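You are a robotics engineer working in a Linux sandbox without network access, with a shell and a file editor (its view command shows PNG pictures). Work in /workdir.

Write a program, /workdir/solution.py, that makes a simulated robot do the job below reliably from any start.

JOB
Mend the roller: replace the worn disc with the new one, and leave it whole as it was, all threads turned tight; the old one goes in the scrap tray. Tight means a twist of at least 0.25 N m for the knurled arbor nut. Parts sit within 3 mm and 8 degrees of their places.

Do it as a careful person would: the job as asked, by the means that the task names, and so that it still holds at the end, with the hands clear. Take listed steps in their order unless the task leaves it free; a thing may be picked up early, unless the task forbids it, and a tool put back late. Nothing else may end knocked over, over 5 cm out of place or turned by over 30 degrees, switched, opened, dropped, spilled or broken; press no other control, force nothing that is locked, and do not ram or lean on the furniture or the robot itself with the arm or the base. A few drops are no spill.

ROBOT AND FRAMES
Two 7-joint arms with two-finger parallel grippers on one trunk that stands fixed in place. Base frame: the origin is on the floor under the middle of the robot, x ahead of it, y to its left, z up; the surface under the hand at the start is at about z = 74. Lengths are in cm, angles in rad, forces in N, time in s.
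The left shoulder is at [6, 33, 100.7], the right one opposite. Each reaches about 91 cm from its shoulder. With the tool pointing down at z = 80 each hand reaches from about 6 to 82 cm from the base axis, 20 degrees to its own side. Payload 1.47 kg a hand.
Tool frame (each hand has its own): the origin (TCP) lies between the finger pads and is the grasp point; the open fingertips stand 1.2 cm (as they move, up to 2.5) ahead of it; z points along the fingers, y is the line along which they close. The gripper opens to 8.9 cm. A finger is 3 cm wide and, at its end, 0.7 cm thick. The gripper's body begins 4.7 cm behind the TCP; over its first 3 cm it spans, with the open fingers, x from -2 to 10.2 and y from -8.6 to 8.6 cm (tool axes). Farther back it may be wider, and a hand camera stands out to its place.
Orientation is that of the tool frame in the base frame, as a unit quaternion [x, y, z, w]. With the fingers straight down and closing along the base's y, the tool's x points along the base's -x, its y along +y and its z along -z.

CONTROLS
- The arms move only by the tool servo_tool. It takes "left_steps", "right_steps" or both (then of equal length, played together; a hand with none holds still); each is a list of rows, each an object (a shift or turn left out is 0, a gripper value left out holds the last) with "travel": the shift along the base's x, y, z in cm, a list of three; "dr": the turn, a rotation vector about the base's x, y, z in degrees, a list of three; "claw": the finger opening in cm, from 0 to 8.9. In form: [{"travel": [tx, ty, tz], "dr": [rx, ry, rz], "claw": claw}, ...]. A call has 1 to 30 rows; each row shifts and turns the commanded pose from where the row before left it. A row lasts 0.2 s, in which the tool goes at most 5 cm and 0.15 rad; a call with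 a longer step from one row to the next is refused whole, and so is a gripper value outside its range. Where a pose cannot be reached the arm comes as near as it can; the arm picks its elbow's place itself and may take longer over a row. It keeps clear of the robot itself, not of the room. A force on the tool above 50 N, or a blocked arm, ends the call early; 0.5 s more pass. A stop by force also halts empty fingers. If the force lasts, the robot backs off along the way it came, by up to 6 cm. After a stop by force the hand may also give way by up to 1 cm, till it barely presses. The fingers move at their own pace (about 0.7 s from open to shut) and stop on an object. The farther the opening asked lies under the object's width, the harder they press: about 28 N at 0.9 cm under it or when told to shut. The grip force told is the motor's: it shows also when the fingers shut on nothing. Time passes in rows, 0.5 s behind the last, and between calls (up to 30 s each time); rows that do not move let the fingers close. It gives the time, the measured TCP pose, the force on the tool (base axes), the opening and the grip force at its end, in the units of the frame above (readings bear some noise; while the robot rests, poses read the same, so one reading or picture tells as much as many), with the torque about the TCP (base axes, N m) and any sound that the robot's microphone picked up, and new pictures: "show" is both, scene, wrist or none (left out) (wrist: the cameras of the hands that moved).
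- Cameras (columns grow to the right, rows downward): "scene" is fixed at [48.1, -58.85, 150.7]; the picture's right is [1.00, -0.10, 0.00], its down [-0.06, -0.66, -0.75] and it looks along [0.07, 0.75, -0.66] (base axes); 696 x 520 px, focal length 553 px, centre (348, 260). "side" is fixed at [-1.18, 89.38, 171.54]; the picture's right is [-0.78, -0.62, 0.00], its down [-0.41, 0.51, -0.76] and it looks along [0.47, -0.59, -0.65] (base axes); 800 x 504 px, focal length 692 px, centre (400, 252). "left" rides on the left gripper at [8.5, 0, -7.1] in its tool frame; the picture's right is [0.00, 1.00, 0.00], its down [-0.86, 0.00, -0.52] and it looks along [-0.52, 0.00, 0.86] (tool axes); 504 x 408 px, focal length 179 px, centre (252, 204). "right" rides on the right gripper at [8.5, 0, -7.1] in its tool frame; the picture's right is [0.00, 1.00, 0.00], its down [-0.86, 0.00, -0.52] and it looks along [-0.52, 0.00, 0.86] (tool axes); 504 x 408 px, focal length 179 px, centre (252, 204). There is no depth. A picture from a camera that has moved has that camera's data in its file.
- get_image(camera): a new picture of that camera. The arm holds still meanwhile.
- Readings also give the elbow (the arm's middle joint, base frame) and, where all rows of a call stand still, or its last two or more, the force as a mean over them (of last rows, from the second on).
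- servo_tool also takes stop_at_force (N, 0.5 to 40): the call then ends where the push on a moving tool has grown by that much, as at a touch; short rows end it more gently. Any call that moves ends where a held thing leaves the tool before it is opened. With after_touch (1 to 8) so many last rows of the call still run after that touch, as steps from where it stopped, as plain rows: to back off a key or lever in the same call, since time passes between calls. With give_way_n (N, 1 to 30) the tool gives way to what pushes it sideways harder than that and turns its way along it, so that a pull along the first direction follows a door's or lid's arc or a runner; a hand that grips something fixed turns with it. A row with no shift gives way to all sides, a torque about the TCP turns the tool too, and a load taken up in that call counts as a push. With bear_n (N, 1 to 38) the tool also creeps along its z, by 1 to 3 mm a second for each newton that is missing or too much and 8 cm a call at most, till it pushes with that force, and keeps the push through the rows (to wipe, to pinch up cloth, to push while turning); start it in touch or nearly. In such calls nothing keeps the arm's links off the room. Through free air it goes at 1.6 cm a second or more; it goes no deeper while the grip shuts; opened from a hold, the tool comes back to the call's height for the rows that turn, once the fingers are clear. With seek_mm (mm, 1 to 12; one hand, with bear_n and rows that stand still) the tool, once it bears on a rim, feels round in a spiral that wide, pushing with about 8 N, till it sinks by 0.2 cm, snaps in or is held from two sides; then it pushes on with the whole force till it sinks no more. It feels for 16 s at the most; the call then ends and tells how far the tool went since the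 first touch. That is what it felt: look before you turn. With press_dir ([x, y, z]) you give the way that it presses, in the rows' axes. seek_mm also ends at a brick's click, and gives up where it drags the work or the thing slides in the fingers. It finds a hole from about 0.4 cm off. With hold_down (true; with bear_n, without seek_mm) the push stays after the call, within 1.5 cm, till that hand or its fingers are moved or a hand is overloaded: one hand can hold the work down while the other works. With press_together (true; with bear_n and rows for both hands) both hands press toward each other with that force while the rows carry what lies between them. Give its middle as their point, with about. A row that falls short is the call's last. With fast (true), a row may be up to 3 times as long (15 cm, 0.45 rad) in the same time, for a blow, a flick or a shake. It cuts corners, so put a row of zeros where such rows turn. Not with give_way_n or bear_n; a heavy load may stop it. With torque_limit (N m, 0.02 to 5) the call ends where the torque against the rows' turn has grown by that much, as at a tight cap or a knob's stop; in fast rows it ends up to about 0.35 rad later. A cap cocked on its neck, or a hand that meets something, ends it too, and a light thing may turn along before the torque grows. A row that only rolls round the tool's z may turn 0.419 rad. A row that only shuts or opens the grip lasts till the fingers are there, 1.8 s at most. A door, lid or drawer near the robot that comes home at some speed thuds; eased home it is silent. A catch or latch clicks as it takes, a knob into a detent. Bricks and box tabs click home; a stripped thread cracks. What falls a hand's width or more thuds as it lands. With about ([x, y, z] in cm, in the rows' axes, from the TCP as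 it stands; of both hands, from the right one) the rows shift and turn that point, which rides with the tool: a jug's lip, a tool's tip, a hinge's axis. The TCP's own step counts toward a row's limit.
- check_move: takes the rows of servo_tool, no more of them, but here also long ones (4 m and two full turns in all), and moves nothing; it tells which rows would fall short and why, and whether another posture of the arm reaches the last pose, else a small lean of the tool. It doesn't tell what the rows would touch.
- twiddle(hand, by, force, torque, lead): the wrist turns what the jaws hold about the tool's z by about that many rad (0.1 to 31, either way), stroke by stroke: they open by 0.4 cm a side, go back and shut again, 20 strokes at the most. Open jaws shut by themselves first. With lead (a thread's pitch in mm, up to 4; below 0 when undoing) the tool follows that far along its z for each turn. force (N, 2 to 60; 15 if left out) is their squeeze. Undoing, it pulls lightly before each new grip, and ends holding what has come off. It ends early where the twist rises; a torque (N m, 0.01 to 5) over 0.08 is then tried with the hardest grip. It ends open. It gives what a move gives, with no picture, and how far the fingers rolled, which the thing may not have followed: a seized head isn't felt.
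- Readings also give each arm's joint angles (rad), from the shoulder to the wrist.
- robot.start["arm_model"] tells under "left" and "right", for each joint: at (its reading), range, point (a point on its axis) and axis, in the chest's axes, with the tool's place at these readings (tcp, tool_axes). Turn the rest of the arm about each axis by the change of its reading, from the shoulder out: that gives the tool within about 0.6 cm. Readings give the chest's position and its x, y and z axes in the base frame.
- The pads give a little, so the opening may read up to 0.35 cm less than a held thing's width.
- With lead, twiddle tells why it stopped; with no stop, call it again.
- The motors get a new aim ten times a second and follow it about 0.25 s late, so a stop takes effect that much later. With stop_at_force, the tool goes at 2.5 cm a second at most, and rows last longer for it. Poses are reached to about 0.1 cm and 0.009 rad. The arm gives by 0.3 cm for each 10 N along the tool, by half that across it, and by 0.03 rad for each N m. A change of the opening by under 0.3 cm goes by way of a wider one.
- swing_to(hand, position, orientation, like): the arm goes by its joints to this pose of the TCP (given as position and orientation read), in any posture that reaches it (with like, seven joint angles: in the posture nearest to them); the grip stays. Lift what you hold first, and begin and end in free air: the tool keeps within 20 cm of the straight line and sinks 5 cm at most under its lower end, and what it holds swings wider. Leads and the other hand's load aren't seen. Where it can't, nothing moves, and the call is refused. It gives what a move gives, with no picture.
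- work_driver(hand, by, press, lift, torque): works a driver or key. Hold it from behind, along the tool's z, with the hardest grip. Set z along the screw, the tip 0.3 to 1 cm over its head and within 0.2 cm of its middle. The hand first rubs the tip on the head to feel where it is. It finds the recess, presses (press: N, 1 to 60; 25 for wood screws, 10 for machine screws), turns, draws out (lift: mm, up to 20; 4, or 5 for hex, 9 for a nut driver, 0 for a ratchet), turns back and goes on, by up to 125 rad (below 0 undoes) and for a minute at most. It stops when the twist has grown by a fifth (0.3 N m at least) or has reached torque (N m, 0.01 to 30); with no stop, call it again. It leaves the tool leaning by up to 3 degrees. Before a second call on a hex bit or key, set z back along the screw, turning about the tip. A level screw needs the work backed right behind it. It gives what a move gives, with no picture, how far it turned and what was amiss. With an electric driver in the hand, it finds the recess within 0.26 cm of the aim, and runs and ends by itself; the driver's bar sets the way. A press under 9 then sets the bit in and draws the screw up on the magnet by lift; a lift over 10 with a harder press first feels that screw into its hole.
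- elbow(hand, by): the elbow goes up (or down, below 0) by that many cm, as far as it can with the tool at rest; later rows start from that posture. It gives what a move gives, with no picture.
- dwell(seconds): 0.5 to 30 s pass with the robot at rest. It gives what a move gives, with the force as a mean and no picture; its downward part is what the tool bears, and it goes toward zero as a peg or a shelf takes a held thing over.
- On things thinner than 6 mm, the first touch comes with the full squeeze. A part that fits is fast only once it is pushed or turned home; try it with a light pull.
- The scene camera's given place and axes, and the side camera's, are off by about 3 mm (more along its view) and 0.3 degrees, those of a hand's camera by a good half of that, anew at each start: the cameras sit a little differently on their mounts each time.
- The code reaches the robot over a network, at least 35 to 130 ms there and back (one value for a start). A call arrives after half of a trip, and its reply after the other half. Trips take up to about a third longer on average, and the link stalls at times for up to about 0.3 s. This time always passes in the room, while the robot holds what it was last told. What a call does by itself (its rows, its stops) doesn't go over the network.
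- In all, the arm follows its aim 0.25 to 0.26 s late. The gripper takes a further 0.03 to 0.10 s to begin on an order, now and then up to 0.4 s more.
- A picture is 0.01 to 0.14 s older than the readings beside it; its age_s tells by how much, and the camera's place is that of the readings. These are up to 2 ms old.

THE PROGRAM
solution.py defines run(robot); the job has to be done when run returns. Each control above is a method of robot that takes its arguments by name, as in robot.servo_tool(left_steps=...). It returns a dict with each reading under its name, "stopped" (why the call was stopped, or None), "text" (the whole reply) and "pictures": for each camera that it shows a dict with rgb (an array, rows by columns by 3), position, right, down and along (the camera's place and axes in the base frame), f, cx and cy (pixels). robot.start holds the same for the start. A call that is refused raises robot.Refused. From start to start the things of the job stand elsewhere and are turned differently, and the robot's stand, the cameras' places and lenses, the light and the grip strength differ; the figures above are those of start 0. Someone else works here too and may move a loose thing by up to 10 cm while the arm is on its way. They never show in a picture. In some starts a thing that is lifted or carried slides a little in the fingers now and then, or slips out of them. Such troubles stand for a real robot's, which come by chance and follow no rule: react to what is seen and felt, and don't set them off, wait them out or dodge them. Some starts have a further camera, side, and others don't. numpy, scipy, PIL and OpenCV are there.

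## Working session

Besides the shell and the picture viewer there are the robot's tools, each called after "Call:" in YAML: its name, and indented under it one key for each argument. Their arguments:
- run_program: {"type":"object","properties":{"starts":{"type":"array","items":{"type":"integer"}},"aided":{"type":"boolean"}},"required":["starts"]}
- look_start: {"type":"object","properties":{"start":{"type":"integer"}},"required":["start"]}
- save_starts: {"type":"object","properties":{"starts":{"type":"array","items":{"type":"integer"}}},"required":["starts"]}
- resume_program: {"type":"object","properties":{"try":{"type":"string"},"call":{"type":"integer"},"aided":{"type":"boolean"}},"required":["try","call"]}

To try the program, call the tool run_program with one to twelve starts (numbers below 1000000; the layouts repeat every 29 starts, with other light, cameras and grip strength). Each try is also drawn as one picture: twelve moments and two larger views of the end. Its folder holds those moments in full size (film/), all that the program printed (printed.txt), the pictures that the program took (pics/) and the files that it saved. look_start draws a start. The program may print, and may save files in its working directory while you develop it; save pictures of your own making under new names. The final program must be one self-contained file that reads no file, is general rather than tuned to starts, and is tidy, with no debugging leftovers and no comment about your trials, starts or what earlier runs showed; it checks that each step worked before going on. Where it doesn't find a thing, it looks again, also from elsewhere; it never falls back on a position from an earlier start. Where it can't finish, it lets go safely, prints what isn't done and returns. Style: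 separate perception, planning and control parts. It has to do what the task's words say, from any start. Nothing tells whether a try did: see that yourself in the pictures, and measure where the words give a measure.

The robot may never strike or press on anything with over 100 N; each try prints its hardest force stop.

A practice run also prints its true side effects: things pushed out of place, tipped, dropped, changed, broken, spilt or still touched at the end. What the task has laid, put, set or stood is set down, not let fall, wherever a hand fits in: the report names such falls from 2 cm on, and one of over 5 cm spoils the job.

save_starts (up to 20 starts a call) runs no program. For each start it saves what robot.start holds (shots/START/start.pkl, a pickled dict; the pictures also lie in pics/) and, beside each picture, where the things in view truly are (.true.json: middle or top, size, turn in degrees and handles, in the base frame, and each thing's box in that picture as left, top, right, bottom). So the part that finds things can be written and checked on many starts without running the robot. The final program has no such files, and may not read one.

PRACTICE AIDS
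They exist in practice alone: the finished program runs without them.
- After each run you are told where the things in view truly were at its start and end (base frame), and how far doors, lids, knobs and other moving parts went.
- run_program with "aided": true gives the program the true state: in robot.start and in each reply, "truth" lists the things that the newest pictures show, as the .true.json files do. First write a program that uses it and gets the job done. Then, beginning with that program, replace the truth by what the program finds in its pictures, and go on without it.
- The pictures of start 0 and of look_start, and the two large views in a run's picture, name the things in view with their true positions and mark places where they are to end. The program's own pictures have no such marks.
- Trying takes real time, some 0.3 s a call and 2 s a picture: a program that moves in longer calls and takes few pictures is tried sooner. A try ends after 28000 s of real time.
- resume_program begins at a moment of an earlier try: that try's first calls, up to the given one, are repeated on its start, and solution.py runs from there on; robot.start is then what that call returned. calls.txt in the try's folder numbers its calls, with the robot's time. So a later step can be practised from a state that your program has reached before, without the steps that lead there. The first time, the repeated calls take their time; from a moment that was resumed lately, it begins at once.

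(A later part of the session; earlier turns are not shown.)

View /workdir/runs/013_start0/film.png

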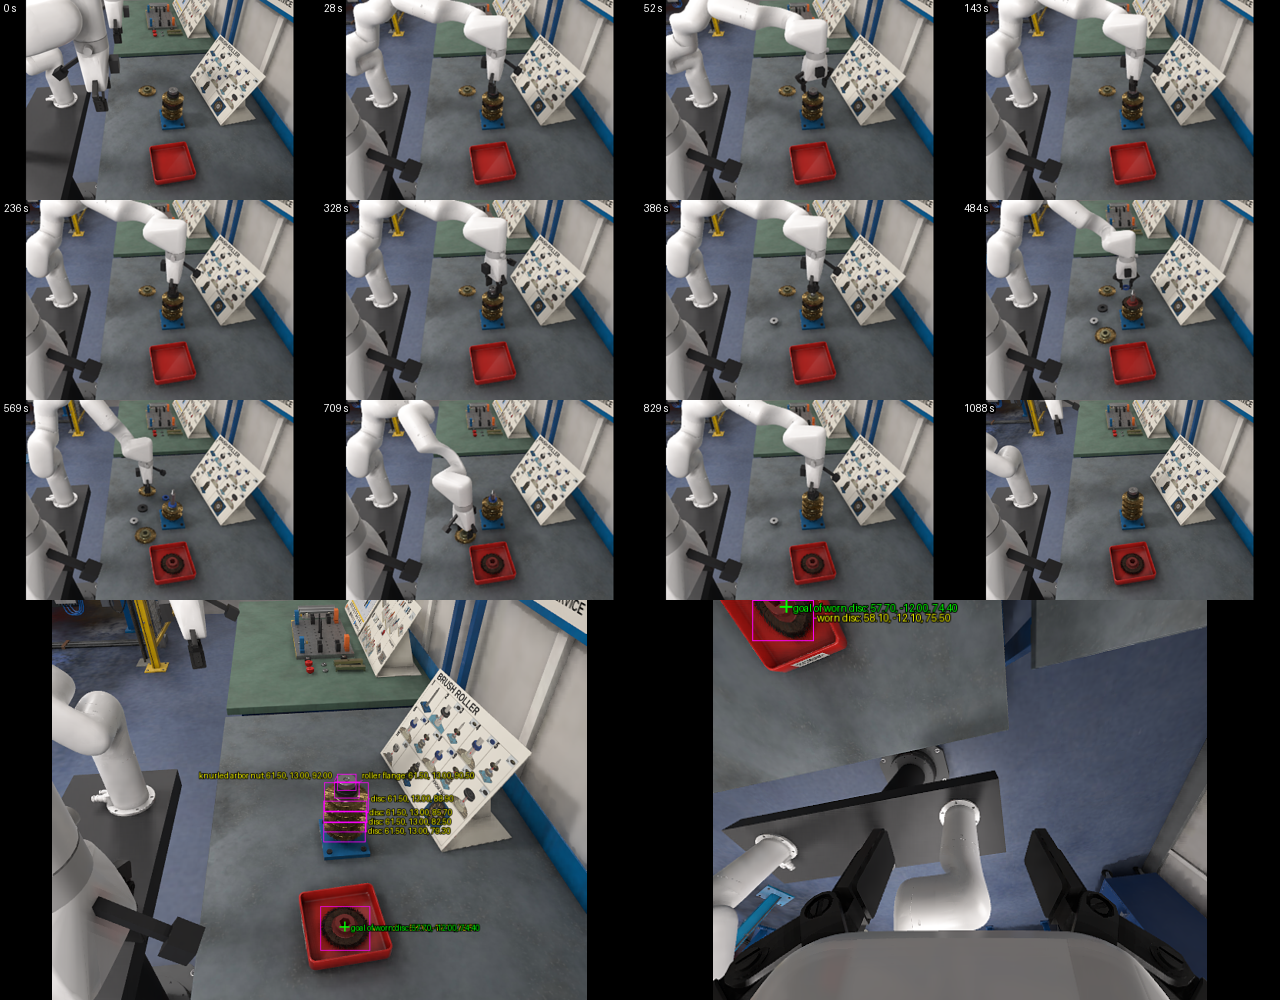

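```bash
cd /workdir; ls runs runs/013_start0 | head -90 | tr '\n' ' '; du -sh runs/013_start0; df -h . | tail -1; head -250 runs/013_start0/log.txt | grep -v " image \| dwell " | cut -c1-175
```

```text
runs: 004_start0 005_start0 006_start0 007_start23 008_start0 009_start0 010_start0 013_start0  runs/013_start0: calls.txt film film.png log.txt p005.pkl p015.pkl p018.pkl p022.pkl p025.pkl p095.pkl p113.pkl p126.pkl p133.pkl p151.pkl p164.pkl p174.pkl p179.pkl p182.pkl p190.pkl p196.pkl p199.pkl p202.pkl p205.pkl p209.pkl p218.pkl p241.pkl p244.pkl p247.pkl p251.pkl p256.pkl p277.pkl p280.pkl p283.pkl p288.pkl p292.pkl p312.pkl p315.pkl p318.pkl p323.pkl p328.pkl p337.pkl p346.pkl p365.pkl p368.pkl p371.pkl p376.pkl p381.pkl pics printed.txt solution.py 28M	runs/013_start0
/dev/vda        252G  1.9G   80G   3% /
>> survey
     tray 4 ([57.5, -12.0, 74.4], 4) [([57.7, -12.0, 74.4], 4.0)]
     arbor [60.5, 13.5, 93.0] [] [] eye [8.52, -0.07, -7.06]
>> measure_arbor 
#1 t8 r 30r [-6.6, -23.69, -0.82] g- -> p[30.57, -36.1, 112.01] h2.5 lean[0.0, 0.0] F[0.5, -0.3, -0.7] gap8.89 q7 -0.1  
#2 t10 r 6r [-0.53, -1.9, -0.07] g- -> p[29.99, -38.1, 111.92] h-11.8 lean[0.0, 0.1] F[-0.3, -0.4, -0.2] gap8.89 q7 0.1  
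#3 t16 l 30r [21.2, -16.1, -12.4] claw 8.9 g- -> p[60.42, 13.49, 98.98] h-19.7 lean[0.1, 0.1] F[1.0, -0.1, 0.0] gap8.87 q7 -0.1  
     find nut r4.5 () {'height_sd': 0.6} -> [61.75, 12.8, 92.97] turn -0.3 tilt [0.0, 0.0] sup 0.77  TRUE [61.5, 13.0, 93.0] yaw 0 tilt 0
>> feel_top 93.47 2.0
#6 t20 l 2r [1.32, -0.71, -0.01] claw 2.8 g- -> p[61.76, 12.74, 99.01] h-19.7 lean[-0.1, -0.3] F[0.0, 1.1, -0.5] gap2.78 q7 -0.1  
#7 t20 l 1r [-0.01, 0.06, -0.04] g5.0 -> p[61.79, 12.85, 99.02] h-20.1 lean[0.0, 0.2] F[0.5, 0.3, 0.0] gap2.78 q7 -0.1  
#8 t22 l 5r [-0.04, -0.05, -2.42] g4.0 -> p[61.71, 12.75, 96.54] h-19.7 lean[-0.1, 0.1] F[-1.1, 0.2, 0.5] gap2.78 q7 -0.1  
#9 t26 l 26r [0.04, 0.05, -2.54] g4.0 -> p[61.71, 12.74, 95.48] h-19.7 lean[-0.1, 0.1] F[-0.5, -0.5, 1.7] gap2.78 q7 -0.1 STOP stopped in row 15 (left hand): the force on the 
#10 t27 l 2r [0.0, 0.0, 0.6] g10.0 -> p[61.67, 12.76, 96.1] h-19.7 lean[-0.1, 0.1] F[-0.5, -0.4, 0.6] gap2.78 q7 -0.1  
     top 92.95
#11 t28 l 1r [0.0, 0.0, 0.0] claw 8.9 g- -> p[61.71, 12.83, 96.12] h-20.2 lean[-0.1, -0.3] F[0.3, 0.0, -0.1] gap8.83 q7 -0.1  
#12 t29 l 1r [0.04, -0.03, -0.17] g5.0 -> p[61.8, 12.79, 95.93] h-19.7 lean[0.0, 0.2] F[0.2, -0.2, -0.9] gap8.83 q7 -0.1  
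#13 t31 l 9r [-0.05, 0.01, -1.08] g- -> p[61.73, 12.7, 94.86] h-65.7 lean[0.1, -0.1] F[-0.5, -0.3, 0.7] gap8.83 q7 -0.9  
     find nut r1.8 (0.4,) {} -> [61.48, 12.78, 92.81] turn 3.5 tilt [0.1, -0.1] sup 0.80  TRUE [61.5, 13.0, 93.0] yaw 0 tilt 0
#16 t36 l 16r [0.02, 0.08, -0.01] g- -> p[61.71, 12.83, 94.8] h-146.2 lean[0.1, 0.0] F[1.0, 0.9, 0.0] gap8.83 q7 -2.2  
     find nut r1.8 (0.4,) {} -> [61.48, 12.78, 92.81] turn 3.5 tilt [0.1, -0.1] sup 0.80  TRUE [61.5, 13.0, 93.0] yaw 0 tilt 0
     find nut r1.8 (0.4,) {} -> [61.15, 12.91, 92.88] turn -0.0 tilt [-0.0, 0.0] sup 0.69  TRUE [61.5, 13.0, 93.0] yaw 0 tilt 0
#19 t45 l 30r [0.04, -0.03, 0.06] g- -> p[61.72, 12.88, 94.82] h22.1 lean[0.0, -0.2] F[-0.4, 0.2, -0.2] gap8.83 q7 0.6  
#20 t46 l 3r [0.0, -0.0, 0.0] g- -> p[61.71, 12.84, 94.83] h26.0 lean[0.2, -0.3] F[-0.2, 0.1, 0.3] gap8.83 q7 0.6  
     find nut r1.8 (0.4,) {} -> [61.48, 12.78, 92.81] turn 3.5 tilt [0.1, -0.1] sup 0.80  TRUE [61.5, 13.0, 93.0] yaw 0 tilt 0
     find nut r1.8 (0.4,) {} -> [61.15, 12.91, 92.88] turn -0.0 tilt [-0.0, 0.0] sup 0.69  TRUE [61.5, 13.0, 93.0] yaw 0 tilt 0
     find nut r1.8 (0.4,) {} -> [61.87, 13.03, 92.92] turn -0.4 tilt [-0.0, 0.0] sup 0.59  TRUE [61.5, 13.0, 93.0] yaw 0 tilt 0
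#23 t52 l 16r [0.03, -0.05, 0.02] g- -> p[61.7, 12.87, 94.84] h106.0 lean[0.1, -0.1] F[0.5, 0.5, -0.2] gap8.83 q7 2.0  
     find nut r1.8 (0.4,) {} -> [61.48, 12.78, 92.81] turn 3.5 tilt [0.1, -0.1] sup 0.80  TRUE [61.5, 13.0, 93.0] yaw 0 tilt 0
     find nut r1.8 (0.4,) {} -> [61.15, 12.91, 92.88] turn -0.0 tilt [-0.0, 0.0] sup 0.69  TRUE [61.5, 13.0, 93.0] yaw 0 tilt 0
     find nut r1.8 (0.4,) {} -> [61.87, 13.03, 92.92] turn -0.4 tilt [-0.0, 0.0] sup 0.59  TRUE [61.5, 13.0, 93.0] yaw 0 tilt 0
     find nut r1.8 (0.4,) {} -> [61.48, 13.36, 92.91] turn 1.0 tilt [-0.0, -0.0] sup 0.58  TRUE [61.5, 13.0, 93.0] yaw 0 tilt 0
     find nut r0.5 (0.15,) {} -> [61.5, 13.01, 93.02] turn 2.2 tilt [0.1, -0.1] sup 0.81  TRUE [61.5, 13.0, 93.0] yaw 0 tilt 0
     find nut r0.5 (0.15,) {} -> [61.38, 12.93, 93.08] turn -0.0 tilt [-0.0, -0.0] sup 0.69  TRUE [61.5, 13.0, 93.0] yaw 0 tilt 0
     find nut r0.5 (0.15,) {} -> [61.63, 13.04, 93.1] turn 0.0 tilt [0.0, 0.0] sup 0.59  TRUE [61.5, 13.0, 93.0] yaw 0 tilt 0
     find nut r0.5 (0.15,) {} -> [61.42, 13.14, 93.1] turn -0.2 tilt [-0.1, 0.0] sup 0.58  TRUE [61.5, 13.0, 93.0] yaw 0 tilt 0
     arbor [61.48, 13.007, 92.954] [[61.48, 13.007]] [] eye [8.337, -0.173, -7.26]
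>> take_off nut
>> unscrew nut
#26 t60 l 24r [-0.21, 0.14, 0.0] g- -> p[61.51, 12.99, 94.81] h-19.8 lean[0.0, 0.1] F[-0.6, -1.2, 0.0] gap8.83 q7 -0.1  
#27 t61 l 1r [0.0, 0.0, 0.0] claw 5.4 g- -> p[61.52, 13.0, 94.84] h-19.7 lean[0.0, 0.1] F[0.2, -0.1, -0.4] gap5.35 q7 -0.1  
#28 t62 l 2r [-0.04, 0.01, -0.84] g5.0 -> p[61.47, 13.03, 93.95] h-19.7 lean[0.0, 0.1] F[0.0, -0.3, 0.6] gap5.35 q7 -0.1  
#29 t127 l twiddle -31.0 g- -> p[61.55, 13.02, 94.35] h160.0 lean[-0.1, -0.8] F[0.8, -0.2, -0.9] gap5.74 q7 3.0  fingers rolled: -15.708 | strokes: 6
>> feel_top 93.5 1.3
#30 t128 l 5r [0.0, 0.0, 2.48] g10.0 -> p[61.5, 13.0, 96.9] h160.0 lean[-0.0, -0.7] F[0.6, 0.0, -0.9] gap5.74 q7 3.0  
#31 t135 l 30r [-0.02, 0.01, 0.0] g- -> p[61.53, 13.06, 96.85] h-13.0 lean[-0.1, 0.2] F[0.3, -0.1, 0.3] gap5.74 q7 0.1  
#32 t136 l 4r [-0.0, 0.0, 0.0] g- -> p[61.53, 13.02, 96.88] h-19.9 lean[-0.1, 0.2] F[-0.4, 0.8, -0.2] gap5.74 q7 -0.0  
#33 t138 l 1r [0.0, 0.0, 0.0] claw 2.8 g- -> p[61.53, 13.01, 96.88] h-19.9 lean[-0.1, 0.2] F[0.5, -0.3, -0.1] gap2.78 q7 -0.0  
#34 t138 l 1r [-0.05, -0.0, -0.05] g5.0 -> p[61.51, 13.01, 96.87] h-19.9 lean[0.4, -0.2] F[0.3, 0.3, -0.3] gap2.78 q7 -0.0  
#35 t139 l 1r [-0.03, -0.0, -0.24] g4.0 -> p[61.42, 13.01, 96.66] h-19.9 lean[-0.0, -0.2] F[0.4, 0.4, -0.1] gap2.78 q7 -0.0  
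#36 t142 l 20r [0.06, -0.0, -1.93] g4.0 -> p[61.46, 13.03, 95.91] h-19.5 lean[-0.2, 0.2] F[-0.3, -0.3, 0.1] gap2.78 q7 0.0 STOP stopped in row 11 (left hand): the force on the
#37 t143 l 2r [0.0, 0.0, 0.6] g10.0 -> p[61.43, 13.03, 96.43] h-19.5 lean[-0.1, 0.1] F[0.2, 0.0, 0.4] gap2.78 q7 0.0  
     top 93.38
#38 t144 l 1r [0.0, 0.0, 0.0] claw 5.4 g- -> p[61.42, 13.02, 96.47] h-19.5 lean[-0.1, 0.1] F[-0.3, -0.3, 0.3] gap5.35 q7 0.0  
#39 t146 l 5r [0.06, -0.01, -2.04] g5.0 -> p[61.49, 13.01, 94.36] h-20.0 lean[-0.1, 0.1] F[0.1, -0.2, 0.4] gap5.35 q7 -0.0  
#40 t212 l twiddle -25.9 g- -> p[61.48, 13.0, 94.88] h160.5 lean[0.4, -0.2] F[0.3, -0.1, 0.5] gap5.78 q7 3.0  fingers rolled: -15.708 | strokes: 6
>> feel_top 94.03 1.3
#41 t213 l 5r [0.0, 0.0, 2.48] g10.0 -> p[61.46, 12.99, 97.39] h160.5 lean[0.4, -0.2] F[0.0, 1.1, -0.1] gap5.78 q7 3.1  
#42 t220 l 30r [0.02, 0.02, 0.0] g- -> p[61.49, 12.99, 97.36] h-12.9 lean[-0.1, -0.1] F[0.6, -0.1, 0.1] gap5.78 q7 0.1  
#43 t221 l 4r [0.0, 0.0, 0.0] g- -> p[61.49, 12.98, 97.37] h-19.6 lean[-0.1, -0.1] F[-0.1, -0.5, 0.0] gap5.78 q7 0.0  
#44 t222 l 1r [0.0, 0.0, 0.0] claw 2.8 g- -> p[61.49, 12.98, 97.36] h-20.1 lean[-0.1, -0.1] F[0.3, 0.7, 0.3] gap2.78 q7 0.0  
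#45 t223 l 1r [-0.01, 0.03, -0.0] g5.0 -> p[61.49, 13.1, 97.39] h-19.6 lean[-0.1, -0.1] F[0.5, 0.0, -0.7] gap2.78 q7 0.0  
#46 t224 l 1r [-0.01, -0.09, -0.23] g4.0 -> p[61.46, 12.98, 97.16] h-19.6 lean[0.3, -0.2] F[-0.8, 0.2, 0.4] gap2.78 q7 0.0  
#47 t227 l 20r [0.02, 0.03, -1.9] g4.0 -> p[61.47, 12.94, 96.36] h-19.9 lean[-0.1, 0.2] F[-0.5, -0.3, 0.9] gap2.78 q7 0.0 STOP stopped in row 12 (left hand): the force on the 
#48 t228 l 2r [0.0, 0.0, 0.6] g10.0 -> p[61.42, 12.95, 96.93] h-19.9 lean[0.0, 0.2] F[-0.4, 0.6, 0.0] gap2.78 q7 0.0  
     top 93.83
#49 t229 l 1r [0.0, 0.0, 0.0] claw 5.4 g- -> p[61.42, 12.95, 96.94] h-19.9 lean[0.0, 0.2] F[0.0, -0.5, 0.2] gap5.36 q7 0.0  
#50 t231 l 5r [0.06, 0.06, -2.26] g5.0 -> p[61.49, 13.05, 94.71] h-19.9 lean[0.1, 0.3] F[0.0, 0.1, 0.6] gap5.36 q7 0.0  
#51 t232 l 1r [-0.01, -0.04, -0.03] g5.0 -> p[61.49, 12.96, 94.66] h-19.9 lean[0.1, -0.2] F[0.1, 0.5, -0.3] gap5.36 q7 0.0  
#52 t233 l 1r [-0.01, 0.05, 0.02] g5.0 -> p[61.49, 13.01, 94.63] h-19.5 lean[0.1, -0.2] F[-0.8, 0.8, -0.1] gap5.36 q7 0.0  
#53 t234 l 1r [0.0, 0.0, 0.0] claw 0.0 g- -> p[61.49, 13.01, 94.63] h-19.3 lean[0.1, -0.4] F[0.7, -0.7, -0.4] gap3.82 q7 0.0  
#54 t236 l 6r [0.0, 0.0, 0.6] g5.0 -> p[61.49, 13.01, 94.63] h-19.3 lean[0.1, -0.4] F[-0.3, -0.2, -0.1] gap3.82 q7 0.0 STOP stopped in row 4 (left hand): the force on the tool
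#55 t237 l 1r [0.0, 0.0, 0.0] claw 5.4 g- -> p[61.49, 13.01, 94.65] h-19.3 lean[0.1, -0.4] F[0.4, -0.3, -0.7] gap5.36 q7 0.0  
#56 t238 l 1r [0.0, 0.0, 0.23] g10.0 -> p[61.45, 13.04, 94.86] h-19.3 lean[0.1, -0.4] F[-0.4, -0.3, -0.2] gap5.36 q7 0.0  
#57 t238 l 1r [0.03, -0.03, 0.02] g5.0 -> p[61.44, 13.02, 94.87] h-19.9 lean[0.0, 0.2] F[-0.3, -0.7, -0.4] gap5.36 q7 0.0  
#58 t274 l twiddle -9.7 g- -> p[61.48, 13.04, 95.56] h139.5 lean[-0.0, -0.1] F[0.1, -1.0, -1.3] gap3.80 q7 2.7 STOP it has come off its thread and is still held fingers rolled
#59 t275 l 2r [0.0, 0.0, 0.6] g4.0 -> p[61.48, 13.05, 96.13] h139.6 lean[-0.0, -0.1] F[0.7, 0.3, -2.3] gap3.80 q7 2.7  
#60 t278 l 16r [0.0, -0.01, -1.57] g4.0 -> p[61.49, 13.02, 95.06] h139.5 lean[-0.2, -0.2] F[-0.2, -0.1, 0.0] gap3.80 q7 2.7 STOP stopped in row 12 (left hand): the force on th
#61 t280 l 1r [0.0, 0.0, 0.0] claw 5.4 g- -> p[61.49, 13.01, 95.06] h139.5 lean[-0.0, -0.1] F[-0.5, 0.7, -0.5] gap5.34 q7 2.7  
>> feel_top 94.21 1.3
#62 t281 l 5r [0.0, 0.0, 2.48] g10.0 -> p[61.54, 13.06, 97.66] h139.6 lean[-0.0, -0.1] F[-0.9, -0.3, -0.8] gap5.34 q7 2.7  
#63 t288 l 30r [-0.06, -0.05, 0.0] g- -> p[61.51, 13.02, 97.66] h-20.0 lean[0.2, 0.2] F[-0.3, -0.2, 0.1] gap5.34 q7 0.0  
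#64 t289 l 1r [0.0, 0.0, 0.0] claw 2.8 g- -> p[61.51, 13.02, 97.63] h-19.9 lean[0.2, 0.2] F[0.0, 0.1, 0.6] gap2.78 q7 0.0  
#65 t290 l 1r [-0.03, -0.01, -0.09] g5.0 -> p[61.42, 13.02, 97.55] h-19.9 lean[0.2, -0.3] F[1.1, 0.6, 0.7] gap2.78 q7 0.0  
#66 t291 l 1r [0.06, -0.01, -0.21] g4.0 -> p[61.55, 13.04, 97.31] h-19.3 lean[-0.2, 0.3] F[-0.2, -0.4, -0.8] gap2.78 q7 0.0  
#67 t294 l 19r [-0.07, -0.03, -1.87] g4.0 -> p[61.51, 13.05, 96.52] h-19.9 lean[-0.3, 0.3] F[-0.3, -0.2, 1.1] gap2.78 q7 0.0 STOP stopped in row 12 (left hand): the force on t
#68 t295 l 2r [0.0, 0.0, 0.6] g10.0 -> p[61.52, 12.97, 97.12] h-19.9 lean[-0.2, 0.3] F[0.8, 0.3, 0.5] gap2.78 q7 0.0  
     top 93.99
#69 t296 l 1r [0.0, 0.0, 0.0] claw 5.4 g- -> p[61.53, 13.01, 97.12] h-19.9 lean[-0.3, -0.2] F[0.5, -0.7, -0.2] gap5.36 q7 0.0  
#70 t297 l 5r [-0.05, -0.0, -2.28] g5.0 -> p[61.51, 12.98, 94.84] h-19.9 lean[0.2, 0.2] F[0.1, 1.0, -1.0] gap5.36 q7 0.0  
#71 t298 l 1r [-0.03, 0.03, 0.0] g5.0 -> p[61.51, 12.97, 94.84] h-19.9 lean[0.2, 0.2] F[-0.8, -0.1, 0.2] gap5.36 q7 0.0  
#72 t299 l 1r [-0.03, 0.04, 0.0] g5.0 -> p[61.43, 13.1, 94.87] h-19.3 lean[-0.4, -0.2] F[-0.7, 0.4, 0.6] gap5.36 q7 0.0  
#73 t300 l 1r [0.0, 0.0, 0.0] claw 0.0 g- -> p[61.42, 13.05, 94.88] h-19.5 lean[-0.4, -0.3] F[0.1, -0.4, 0.8] gap3.99 q7 0.0  
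#74 t302 l 6r [0.0, 0.0, 0.6] g5.0 -> p[61.42, 13.05, 94.88] h-19.5 lean[-0.4, -0.3] F[0.3, -0.1, -0.1] gap3.99 q7 0.0 STOP stopped in row 5 (left hand): the force on the tool
#75 t303 l 1r [0.0, 0.0, 0.0] claw 5.4 g- -> p[61.43, 13.05, 94.9] h-19.5 lean[-0.3, -0.3] F[0.2, -0.5, -0.3] gap5.44 q7 0.0  
#76 t304 l 1r [0.0, 0.0, 0.14] g10.0 -> p[61.4, 13.06, 95.0] h-19.5 lean[-0.4, -0.3] F[0.1, -0.8, 0.4] gap5.44 q7 0.0  
#77 t304 l 1r [0.08, -0.05, 0.04] g5.0 -> p[61.47, 13.01, 95.1] h-20.0 lean[0.2, 0.2] F[0.7, 0.2, 1.4] gap5.44 q7 0.0  
#78 t328 l twiddle -4.0 g- -> p[61.66, 13.07, 95.29] h28.2 lean[0.1, 0.1] F[-0.1, -0.1, 0.0] gap6.03 q7 0.8  fingers rolled: -3.997 | strokes: 3
>> feel_top 94.44 1.3
#79 t330 l 5r [0.0, 0.0, 2.48] g10.0 -> p[61.63, 13.07, 97.85] h28.2 lean[0.2, 0.3] F[0.3, -0.5, 0.4] gap6.03 q7 0.8  
#80 t333 l 10r [-0.15, -0.06, 0.0] g- -> p[61.53, 13.03, 97.78] h-19.7 lean[-0.2, -0.2] F[-0.1, 0.3, 0.5] gap6.03 q7 0.0  
#81 t334 l 1r [0.0, 0.0, 0.0] claw 2.8 g- -> p[61.52, 13.01, 97.78] h-19.7 lean[-0.2, -0.2] F[-0.4, -0.4, 0.8] gap2.77 q7 0.0  
#82 t334 l 1r [-0.04, -0.0, -0.01] g5.0 -> p[61.52, 13.01, 97.78] h-19.7 lean[-0.2, -0.2] F[0.2, 0.3, 0.3] gap2.77 q7 0.0  
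#83 t335 l 1r [-0.04, -0.0, -0.21] g4.0 -> p[61.44, 13.0, 97.68] h-20.1 lean[0.4, 0.3] F[-0.4, -0.9, 0.8] gap2.77 q7 0.0  
#84 t339 l 21r [0.04, 0.01, -2.01] g4.0 -> p[61.45, 13.01, 96.53] h-19.7 lean[-0.1, 0.2] F[0.4, 0.7, 0.7] gap2.77 q7 0.0 STOP stopped in row 15 (left hand): the force on the t
#85 t340 l 2r [0.0, 0.0, 0.6] g10.0 -> p[61.41, 13.03, 97.08] h-19.7 lean[0.1, 0.3] F[0.2, -0.1, -0.2] gap2.77 q7 0.0  
     top 94.0
#86 t341 l 1r [0.0, 0.0, 0.0] claw 5.4 g- -> p[61.41, 13.03, 97.09] h-19.7 lean[0.1, 0.3] F[0.1, -0.3, 0.4] gap5.36 q7 0.0  
#87 t342 l 5r [0.07, -0.02, -2.24] g5.0 -> p[61.46, 12.94, 94.87] h-19.7 lean[-0.0, -0.2] F[-0.4, -0.3, 0.1] gap5.36 q7 0.0  
#88 t343 l 1r [0.02, 0.07, -0.02] g5.0 -> p[61.47, 13.08, 94.82] h-19.7 lean[-0.0, -0.2] F[0.2, 0.7, 0.7] gap5.36 q7 0.0  
#89 t344 l 1r [0.01, -0.07, 0.03] g5.0 -> p[61.45, 13.0, 94.83] h-20.2 lean[-0.1, 0.4] F[1.2, -0.2, 0.2] gap5.36 q7 0.0  
#90 t346 l 1r [0.0, 0.0, 0.0] claw 0.0 g- -> p[61.45, 13.01, 94.85] h-20.2 lean[-0.1, 0.4] F[-1.0, -0.6, -0.1] gap3.99 q7 0.0  
#91 t348 l 6r [0.0, 0.0, 0.6] g5.0 -> p[61.51, 13.03, 95.46] h-20.1 lean[-0.2, 0.4] F[-2.2, 0.7, -1.2] gap3.99 q7 0.0  
#92 t349 l 3r [-0.04, 0.01, 0.74] g8.0 -> p[61.44, 13.04, 96.33] h-20.3 lean[0.1, 0.3] F[-0.6, 0.3, -1.9] gap3.99 q7 0.0  
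#93 t350 l 1r [0.0, 0.0, -0.13] g8.0 -> p[61.43, 13.05, 96.14] h-20.3 lean[-0.1, 0.4] F[-0.4, -0.9, -2.0] gap3.99 q7 0.0  
     find nut r0.6 () {'coloured': False} -> [61.47, 13.05, 95.33] turn -2.0 tilt [0.1, 0.0] sup 0.82  TRUE [61.5, 13.0, 95.3] yaw -21 tilt 0
     find nut r1.5 () {'height_sd': 0.4, 'tilt_sd': 0.1, 'coloured': False} -> [61.49, 13.05, 95.35] turn -0.8 tilt [0.3, 0.1] sup 0.83  TRUE [61.5, 13.0, 95.3] yaw -21 tilt 0
     held [0.05, -0.01, 0.82] -> ([0.06, -0.01, 0.82], '[61.48, 13.05, 95.33] turn -1.5 tilt [0.2, 0.1]')
     arbor [61.48, 13.007, 92.954] [[61.48, 13.007]] [] eye [8.337, -0.173, -7.26]
>> put_down left [43.0, 12.5] 73.95
#96 t353 l 2r [0.0, 0.0, 2.8] g- -> p[61.48, 12.93, 98.89] h-20.3 lean[-0.1, 0.4] F[0.8, 0.3, -2.0] gap3.99 q7 0.0  
#97 t355 l 10r [-18.52, -0.38, 0.06] g- -> p[42.89, 12.63, 98.95] h-64.7 lean[0.4, 0.2] F[0.3, 0.1, -1.8] gap3.99 q7 -0.7  
#98 t362 l 30r [0.07, -0.08, -15.0] g5.0 -> p[42.99, 12.67, 84.02] h-65.1 lean[0.4, 0.2] F[-0.6, 0.2, -2.1] gap3.99 q7 -0.6  
#99 t363 l 2r [0.0, -0.01, -1.0] g5.0 -> p[43.0, 12.67, 82.91] h-65.1 lean[0.4, 0.2] F[0.0, -0.3, -1.1] gap3.99 q7 -0.6  
#100 t366 l 12r [-0.04, -0.12, -5.54] g4.0 -> p[42.9, 12.51, 77.43] h-65.0 lean[0.4, 0.2] F[0.1, 0.8, -1.6] gap3.99 q7 -0.6  
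#101 t368 l 17r [0.06, 0.04, -1.66] g4.0 -> p[42.93, 12.52, 76.83] h-65.0 lean[0.4, 0.2] F[0.4, 0.1, 0.0] gap3.99 q7 -0.5 STOP stopped in row 9 (left hand): the force on the t
#102 t369 l 1r [0.0, 0.0, 0.0] claw 5.4 g- -> p[42.93, 12.52, 76.83] h-65.0 lean[0.4, 0.2] F[0.4, 0.0, -0.2] gap5.44 q7 -0.5  
#103 t371 l 5r [0.0, 0.0, 2.3] g10.0 -> p[42.95, 12.58, 79.11] h-65.0 lean[0.4, 0.2] F[0.0, -0.5, -0.6] gap5.44 q7 -0.6  
>> take_off flange
#104 t373 l 7r [0.0, 0.0, 19.84] g- -> p[42.93, 12.45, 99.07] h-65.0 lean[0.4, 0.2] F[0.2, -0.1, 0.2] gap5.44 q7 -0.7  
#105 t375 l 9r [18.55, 0.56, -0.12] claw 6.8 g- -> p[61.58, 13.08, 98.89] h-19.8 lean[0.2, 0.3] F[0.8, 0.6, 0.0] gap6.83 q7 0.0  
#106 t379 l 13r [-0.1, -0.07, -6.48] g5.0 -> p[61.31, 12.96, 92.35] h-19.8 lean[0.1, -0.2] F[-0.6, 0.4, 0.8] gap6.83 q7 0.0  
#107 t380 l 2r [0.17, 0.05, 0.06] g5.0 -> p[61.54, 13.01, 92.43] h-19.9 lean[0.1, -0.2] F[-0.1, 0.1, 0.1] gap6.83 q7 0.0  
#108 t380 l 1r [-0.06, -0.0, -0.02] g5.0 -> p[61.53, 12.94, 92.42] h-19.8 lean[-0.3, 0.3] F[0.7, 0.1, -0.4] gap6.83 q7 0.0  
#109 t382 l 1r [0.0, 0.0, 0.0] claw 0.0 g- -> p[61.54, 12.95, 92.43] h-19.5 lean[-0.3, 0.4] F[0.5, -0.1, -0.2] gap5.36 q7 0.1  
#110 t384 l 7r [0.0, 0.0, 2.0] g8.0 -> p[61.49, 13.03, 94.39] h-19.5 lean[-0.3, 0.3] F[0.2, 0.0, -1.9] gap5.36 q7 0.0  
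#111 t386 l 5r [0.0, 0.0, 1.44] g8.0 -> p[61.48, 12.94, 95.9] h-19.5 lean[-0.3, 0.3] F[0.4, -0.4, -2.0] gap5.36 q7 0.0  
     find flange r0.6 () {'coloured': False} -> [61.33, 13.01, 94.38] turn -0.4 tilt [0.0, 0.0] sup 0.76  TRUE [61.4, 13.0, 94.4] yaw 0 tilt 0
     find flange r1.5 () {'height_sd': 0.4, 'tilt_sd': 0.1, 'coloured': False} -> [61.3, 13.02, 94.34] turn -0.4 tilt [0.3, -0.3] sup 0.76  TRUE [61.4, 13.0, 94.4] yaw 0 tilt 
     held [-0.15, 0.0, 1.51] -> ([-0.15, 0.0, 1.52], '[61.33, 13.01, 94.38] turn -0.4 tilt [0.1, -0.0]')
     arbor [61.436, 13.008, 92.954] [[61.48, 13.007], [61.392, 13.009]] [-0.4] eye [8.337, -0.173, -7.26]
>> put_down left [47.5, 22.0] 73.95
#114 t388 l 2r [0.0, 0.0, 3.06] g- -> p[61.53, 12.97, 98.92] h-19.5 lean[-0.3, 0.3] F[-0.3, 0.0, -2.1] gap5.36 q7 0.0  
#115 t392 l 15r [-13.94, 9.16, 0.03] g- -> p[47.61, 22.1, 98.96] h56.6 lean[-0.4, 0.2] F[0.0, 0.7, -1.8] gap5.36 q7 1.2  
#116 t398 l 30r [-0.02, 0.03, -14.55] g5.0 -> p[47.56, 22.19, 84.26] h56.9 lean[-0.5, -0.1] F[0.5, 0.4, -1.7] gap5.36 q7 1.2  
#117 t400 l 3r [-0.0, 0.0, -1.46] g5.0 -> p[47.57, 22.18, 82.75] h57.4 lean[-0.5, -0.1] F[0.5, 1.2, -1.1] gap5.36 q7 1.3  
#118 t403 l 12r [0.02, -0.05, -5.68] g4.0 -> p[47.58, 22.13, 77.14] h57.0 lean[-0.4, -0.6] F[0.4, 0.5, -2.5] gap5.36 q7 1.2  
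#119 t405 l 17r [0.01, -0.0, -1.67] g4.0 -> p[47.55, 22.12, 76.46] h56.9 lean[-0.2, -0.4] F[-0.1, -0.2, 0.3] gap5.36 q7 1.2 STOP stopped in row 10 (left hand): the force on th
#120 t406 l 1r [0.0, 0.0, 0.0] claw 6.8 g- -> p[47.55, 22.12, 76.46] h56.9 lean[-0.2, -0.4] F[0.4, 0.4, -0.4] gap6.81 q7 1.2  
#121 t408 l 3r [0.0, 0.0, 1.5] g10.0 -> p[47.6, 22.14, 78.01] h56.9 lean[-0.1, -0.2] F[-0.6, 0.1, 0.3] gap6.81 q7 1.2  
#122 t410 l 7r [0.0, 0.0, 20.94] g- -> p[47.56, 22.06, 99.04] h56.9 lean[-0.1, -0.3] F[0.3, -0.3, -0.5] gap6.81 q7 1.2  
#123 t413 l 15r [13.88, -9.05, -0.09] claw 5.4 g- -> p[61.41, 13.11, 98.84] h-19.6 lean[0.0, 0.1] F[0.4, 0.5, -0.3] gap5.39 q7 0.0  
#124 t416 l 9r [0.03, -0.1, -4.39] g5.0 -> p[61.47, 13.0, 94.41] h-20.0 lean[0.1, 0.1] F[-0.3, -0.6, 0.1] gap5.39 q7 0.0  
>> take_off disc
#127 t419 l 6r [-0.02, 0.02, -2.83] g5.0 -> p[61.44, 12.99, 91.58] h-20.0 lean[0.1, 0.1] F[1.0, 0.0, -0.6] gap5.39 q7 0.0  
#128 t421 l 1r [0.0, 0.0, 0.0] claw 0.0 g- -> p[61.43, 13.01, 91.59] h-20.0 lean[0.1, -0.0] F[-0.2, 1.0, 0.1] gap3.95 q7 0.0  
#129 t423 l 7r [0.0, 0.0, 2.0] g8.0 -> p[61.39, 12.98, 93.62] h-20.0 lean[0.1, 0.1] F[0.0, 0.0, -1.4] gap3.95 q7 0.0  
#130 t425 l 7r [0.0, 0.0, 2.0] g8.0 -> p[61.48, 13.03, 95.62] h-20.0 lean[0.1, 0.1] F[0.4, 0.4, -2.3] gap3.95 q7 0.0  
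#131 t426 l 6r [0.0, 0.0, 1.57] g8.0 -> p[61.45, 12.96, 97.19] h-20.0 lean[0.1, 0.1] F[-0.1, -0.1, -1.3] gap3.95 q7 0.0  
     find disc r0.6 () {'coloured': False} -> [61.46, 12.96, 95.54] turn -0.1 tilt [-0.1, -0.1] sup 0.78  TRUE [61.5, 12.9, 95.6] yaw 0 tilt 0
     find disc r1.5 () {'height_sd': 0.4, 'tilt_sd': 0.1, 'coloured': False} -> [61.46, 12.96, 95.54] turn -0.2 tilt [-0.1, -0.0] sup 0.78  TRUE [61.5, 12.9, 95.6] yaw 0 tilt 
     held [0.01, 0.0, 1.64] -> ([0.01, 0.0, 1.64], '[61.46, 12.96, 95.54] turn -0.1 tilt [-0.1, -0.1]')
     arbor [61.437, 13.007, 92.954] [[61.48, 13.007], [61.392, 13.009], [61.437, 13.003]] [-0.4, -0.1] eye [8.337, -0.173, -7.26]
>> put_down left [48.0, 4.0] 73.95
#134 t429 l 2r [0.0, 0.0, 1.77] g- -> p[61.43, 13.0, 98.98] h-20.0 lean[0.0, 0.1] F[0.1, -0.2, -2.2] gap3.95 q7 0.0  
#135 t434 l 23r [-13.42, -9.0, -0.03] g- -> p[47.98, 3.94, 98.99] h-142.1 lean[-0.3, 0.0] F[0.0, 0.8, -1.9] gap3.95 q7 -1.8  
#136 t441 l 30r [0.03, 0.06, -14.58] g5.0 -> p[48.05, 3.95, 84.27] h-142.6 lean[0.1, -0.1] F[0.2, 0.1, -1.9] gap3.95 q7 -1.8  
#137 t442 l 3r [0.0, 0.01, -1.46] g5.0 -> p[47.97, 3.94, 82.77] h-142.6 lean[0.1, -0.1] F[0.4, 0.8, -2.7] gap3.95 q7 -1.7  
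#138 t445 l 9r [0.04, 0.06, -4.38] g4.0 -> p[47.92, 4.05, 78.34] h-142.6 lean[0.1, -0.1] F[-0.8, 0.5, -1.7] gap3.95 q7 -1.7  
#139 t447 l 16r [0.09, -0.05, -1.55] g4.0 -> p[48.06, 4.05, 77.81] h-142.6 lean[0.0, 0.0] F[-0.5, -0.4, -2.7] gap3.95 q7 -1.7 STOP stopped in row 10 (left hand): the force on 
#140 t448 l 1r [0.0, 0.0, 0.0] claw 5.4 g- -> p[48.07, 4.03, 77.83] h-142.6 lean[0.0, 0.0] F[-0.3, -0.3, 0.0] gap5.38 q7 -1.7  
#141 t449 l 3r [0.0, 0.0, 1.5] g10.0 -> p[48.11, 4.08, 79.34] h-142.6 lean[0.0, 0.0] F[0.7, -0.5, 0.0] gap5.38 q7 -1.7  
>> take_off spacer
#142 t451 l 7r [0.0, 0.0, 19.61] g- -> p[48.07, 4.05, 98.92] h-142.6 lean[0.0, -0.1] F[0.0, 1.1, 0.4] gap5.38 q7 -1.8  
#143 t457 l 23r [13.37, 8.96, 0.03] claw 5.4 g- -> p[61.45, 13.02, 98.85] h-19.7 lean[-0.1, -0.3] F[0.8, -0.3, 0.4] gap5.38 q7 0.0  
#144 t461 l 19r [-0.01, -0.01, -9.45] g5.0 -> p[61.42, 13.04, 89.4] h-19.7 lean[-0.1, 0.2] F[-0.5, 0.6, -0.5] gap5.38 q7 0.1  
#145 t463 l 1r [0.0, 0.0, 0.0] claw 0.0 g- -> p[61.43, 13.03, 89.43] h-19.7 lean[-0.1, 0.2] F[-0.1, 0.6, -0.1] gap3.96 q7 0.1  
#146 t465 l 7r [0.0, 0.0, 2.0] g8.0 -> p[61.38, 13.01, 91.44] h-19.7 lean[-0.1, 0.2] F[-0.3, 0.0, 0.1] gap3.96 q7 0.1  
#147 t467 l 7r [0.0, 0.0, 2.0] g8.0 -> p[61.44, 12.97, 93.5] h-19.7 lean[-0.1, 0.2] F[-0.8, -0.2, 1.2] gap3.96 q7 0.0  
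#148 t469 l 7r [0.0, 0.0, 2.0] g8.0 -> p[61.41, 13.0, 95.49] h-19.7 lean[-0.1, 0.2] F[-0.2, -0.2, 0.1] gap3.96 q7 0.0  
#149 t470 l 2r [0.0, 0.0, 0.54] g8.0 -> p[61.41, 12.98, 96.06] h-19.7 lean[-0.1, 0.2] F[0.1, -0.1, 0.0] gap3.96 q7 0.0  
     find spacer r0.6 () {'coloured': False} -> [61.41, 13.0, 94.33] turn 0.4 tilt [0.0, -0.0] sup 0.79  TRUE [61.5, 13.0, 94.4] yaw 0 tilt 0
     find spacer r1.5 () {'height_sd': 0.4, 'tilt_sd': 0.1, 'coloured': False} -> [61.38, 13.01, 94.3] turn 0.5 tilt [0.4, -0.1] sup 0.79  TRUE [61.5, 13.0, 94.4] yaw 0 tilt 0
     held [-0.0, -0.0, 1.69] -> ([-0.0, -0.0, 1.69], '[61.41, 13.0, 94.33] turn 0.4 tilt [0.1, -0.0]')
     arbor [61.432, 13.008, 92.954] [[61.48, 13.007], [61.392, 13.009], [61.437, 13.003], [61.427, 13.038]] [-0.4, -0.1, 0.4] eye [8.337, -0.173, -7.26]
>> put_down left [60.5, 29.0] 73.95
#152 t473 l 2r [0.0, 0.0, 2.93] g- -> p[61.49, 12.99, 99.02] h-19.7 lean[-0.1, 0.2] F[0.6, -0.7, 0.2] gap3.96 q7 0.0  
#153 t478 l 21r [-0.98, 16.01, -0.07] g- -> p[60.39, 29.02, 98.93] h91.3 lean[-0.5, -0.2] F[-0.6, -0.2, 0.4] gap3.96 q7 1.6  
#154 t484 l 30r [0.11, -0.02, -14.98] g5.0 -> p[60.49, 28.95, 83.93] h91.6 lean[0.0, -0.3] F[-0.7, -0.4, -0.9] gap3.96 q7 1.6  
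#155 t485 l 2r [0.01, -0.0, -1.0] g5.0 -> p[60.47, 28.96, 83.02] h91.6 lean[0.0, -0.3] F[0.1, -0.6, 0.0] gap3.96 q7 1.6  
#156 t488 l 12r [0.04, 0.04, -5.78] g4.0 -> p[60.41, 29.0, 77.23] h91.7 lean[-0.0, 0.2] F[-0.2, 0.0, 1.1] gap3.96 q7 1.6  
#157 t491 l 16r [0.1, 0.0, -1.59] g4.0 -> p[60.52, 28.98, 76.65] h91.7 lean[-0.0, 0.2] F[0.8, -0.3, 0.4] gap3.96 q7 1.6 STOP stopped in row 9 (left hand): the force on the too
#158 t492 l 1r [0.0, 0.0, 0.0] claw 5.4 g- -> p[60.52, 28.98, 76.65] h91.7 lean[-0.0, 0.2] F[-1.1, 0.9, 0.7] gap5.37 q7 1.6  
#159 t493 l 3r [0.0, 0.0, 1.5] g10.0 -> p[60.51, 29.02, 78.15] h91.7 lean[-0.0, 0.2] F[-0.4, 0.4, -0.3] gap5.37 q7 1.6  
#160 t495 l 7r [0.0, 0.0, 20.8] g- -> p[60.52, 28.9, 98.88] h91.7 lean[-0.0, 0.2] F[-0.1, -0.8, 0.0] gap5.37 q7 1.6  
#161 t500 l 21r [0.91, -15.89, 0.07] claw 5.4 g- -> p[61.41, 13.11, 98.97] h-19.8 lean[-0.3, 0.4] F[-0.9, 0.1, -0.5] gap5.37 q7 0.0  
#162 t504 l 16r [0.02, -0.1, -7.72] g5.0 -> p[61.4, 12.96, 91.22] h-19.7 lean[0.0, 0.2] F[0.9, -0.1, -0.5] gap5.37 q7 0.0  
>> scrap worn disc
>> take_off worn disc
#165 t507 l 6r [0.02, 0.06, -2.85] g5.0 -> p[61.43, 13.01, 88.46] h-19.7 lean[-0.1, -0.3] F[0.2, 0.0, 0.0] gap5.37 q7 0.0  
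#166 t508 l 1r [0.0, -0.0, -0.06] g5.0 -> p[61.43, 13.03, 88.42] h-20.1 lean[0.1, -0.0] F[0.5, 0.3, -0.1] gap5.37 q7 0.0  
#167 t509 l 1r [0.0, 0.0, 0.0] claw 0.0 g- -> p[61.42, 13.03, 88.39] h-20.0 lean[0.1, -0.0] F[0.7, -1.3, -0.2] gap3.95 q7 0.0  
#168 t511 l 7r [0.0, 0.0, 2.0] g8.0 -> p[61.45, 13.0, 90.43] h-20.0 lean[0.0, -0.0] F[0.3, 0.0, -2.0] gap3.95 q7 0.0  
#169 t513 l 7r [0.0, 0.0, 2.0] g8.0 -> p[61.44, 13.03, 92.52] h-20.0 lean[0.1, -0.0] F[-0.8, 0.2, -2.1] gap3.95 q7 0.0  
#170 t515 l 7r [0.0, 0.0, 2.0] g8.0 -> p[61.42, 13.01, 94.56] h-20.0 lean[0.1, -0.0] F[-0.6, -1.4, -2.4] gap3.95 q7 0.0  
#171 t517 l 7r [-0.01, -0.03, 2.0] g8.0 -> p[61.42, 13.0, 96.51] h-20.0 lean[0.1, -0.0] F[1.0, -1.0, -2.2] gap3.95 q7 0.0  
#172 t518 l 3r [0.0, 0.0, 0.68] g8.0 -> p[61.39, 13.03, 97.2] h-20.0 lean[0.1, -0.0] F[0.2, 0.0, -1.5] gap3.95 q7 0.0  
     find worn disc r0.6 () {'coloured': False} -> [61.41, 13.02, 95.55] turn 0.2 tilt [0.2, -0.1] sup 0.83  TRUE [61.5, 13.0, 95.6] yaw 0 tilt 0
     find worn disc r1.5 () {'height_sd': 0.4, 'tilt_sd': 0.1, 'coloured': False} -> [61.38, 13.03, 95.52] turn 0.2 tilt [0.6, -0.2] sup 0.82  TRUE [61.5, 13.0, 95.6] yaw 0 ti
     held [0.02, 0.0, 1.64] -> ([0.02, 0.0, 1.64], '[61.41, 13.02, 95.55] turn 0.2 tilt [0.3, -0.1]')
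     arbor [61.437, 13.009, 92.954] [[61.48, 13.007], [61.392, 13.009], [61.437, 13.003], [61.427, 13.038], [61.439, 13.022]] [-0.4, -0.1, 0.4, 0.2] eye [8.337, -0.173, -7.26]
#175 t521 l 2r [0.0, 0.0, 1.76] g- -> p[61.41, 12.93, 98.97] h-20.0 lean[0.0, -0.0] F[0.2, 0.5, -2.3] gap3.95 q7 0.0  
#176 t524 l 13r [-4.09, -24.77, -0.02] g- -> p[57.3, -11.68, 98.97] h-41.2 lean[-0.1, 0.0] F[-0.3, -0.2, -0.6] gap3.95 q7 0.1  
#177 t529 l 19r [0.2, -0.32, -9.02] g5.0 -> p[57.56, -12.05, 90.01] h-41.2 lean[-0.1, 0.0] F[0.8, -0.3, -1.2] gap3.95 q7 0.1  
     tray 1 ([58.5, -12.0, 74.35], 4) [([57.7, -12.0, 74.4], 4.0)]
#180 t534 l 15r [0.93, 0.05, -7.1] g5.0 -> p[58.44, -12.09, 83.02] h-41.2 lean[0.3, 0.1] F[-0.1, 0.7, -2.2] gap3.95 q7 0.1  
     tray 1 ([58.0, -12.0, 74.35], 4) [([57.7, -12.0, 74.4], 4.0)]
>> put_down left [58.0, -12.0] 74.35
#183 t537 l 2r [-0.44, 0.11, 0.0] g- -> p[57.94, -11.94, 82.96] h-40.7 lean[0.2, -0.3] F[0.0, -0.5, -1.6] gap3.95 q7 0.1  
#184 t540 l 9r [0.04, -0.04, -4.17] g4.0 -> p[57.95, -11.98, 78.83] h-41.2 lean[0.1, -0.3] F[-0.2, -0.7, -1.4] gap3.95 q7 0.1  
#185 t542 l 17r [0.03, -0.0, -1.64] g4.0 -> p[58.01, -12.02, 78.19] h-40.9 lean[0.1, -0.0] F[-0.3, -0.5, -2.0] gap3.95 q7 0.1 STOP stopped in row 11 (left hand): the force on 
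#186 t543 l 1r [0.0, 0.0, 0.0] claw 5.4 g- -> p[58.02, -12.03, 78.21] h-40.9 lean[0.1, -0.0] F[-0.8, 0.3, 1.0] gap5.39 q7 0.1  
```

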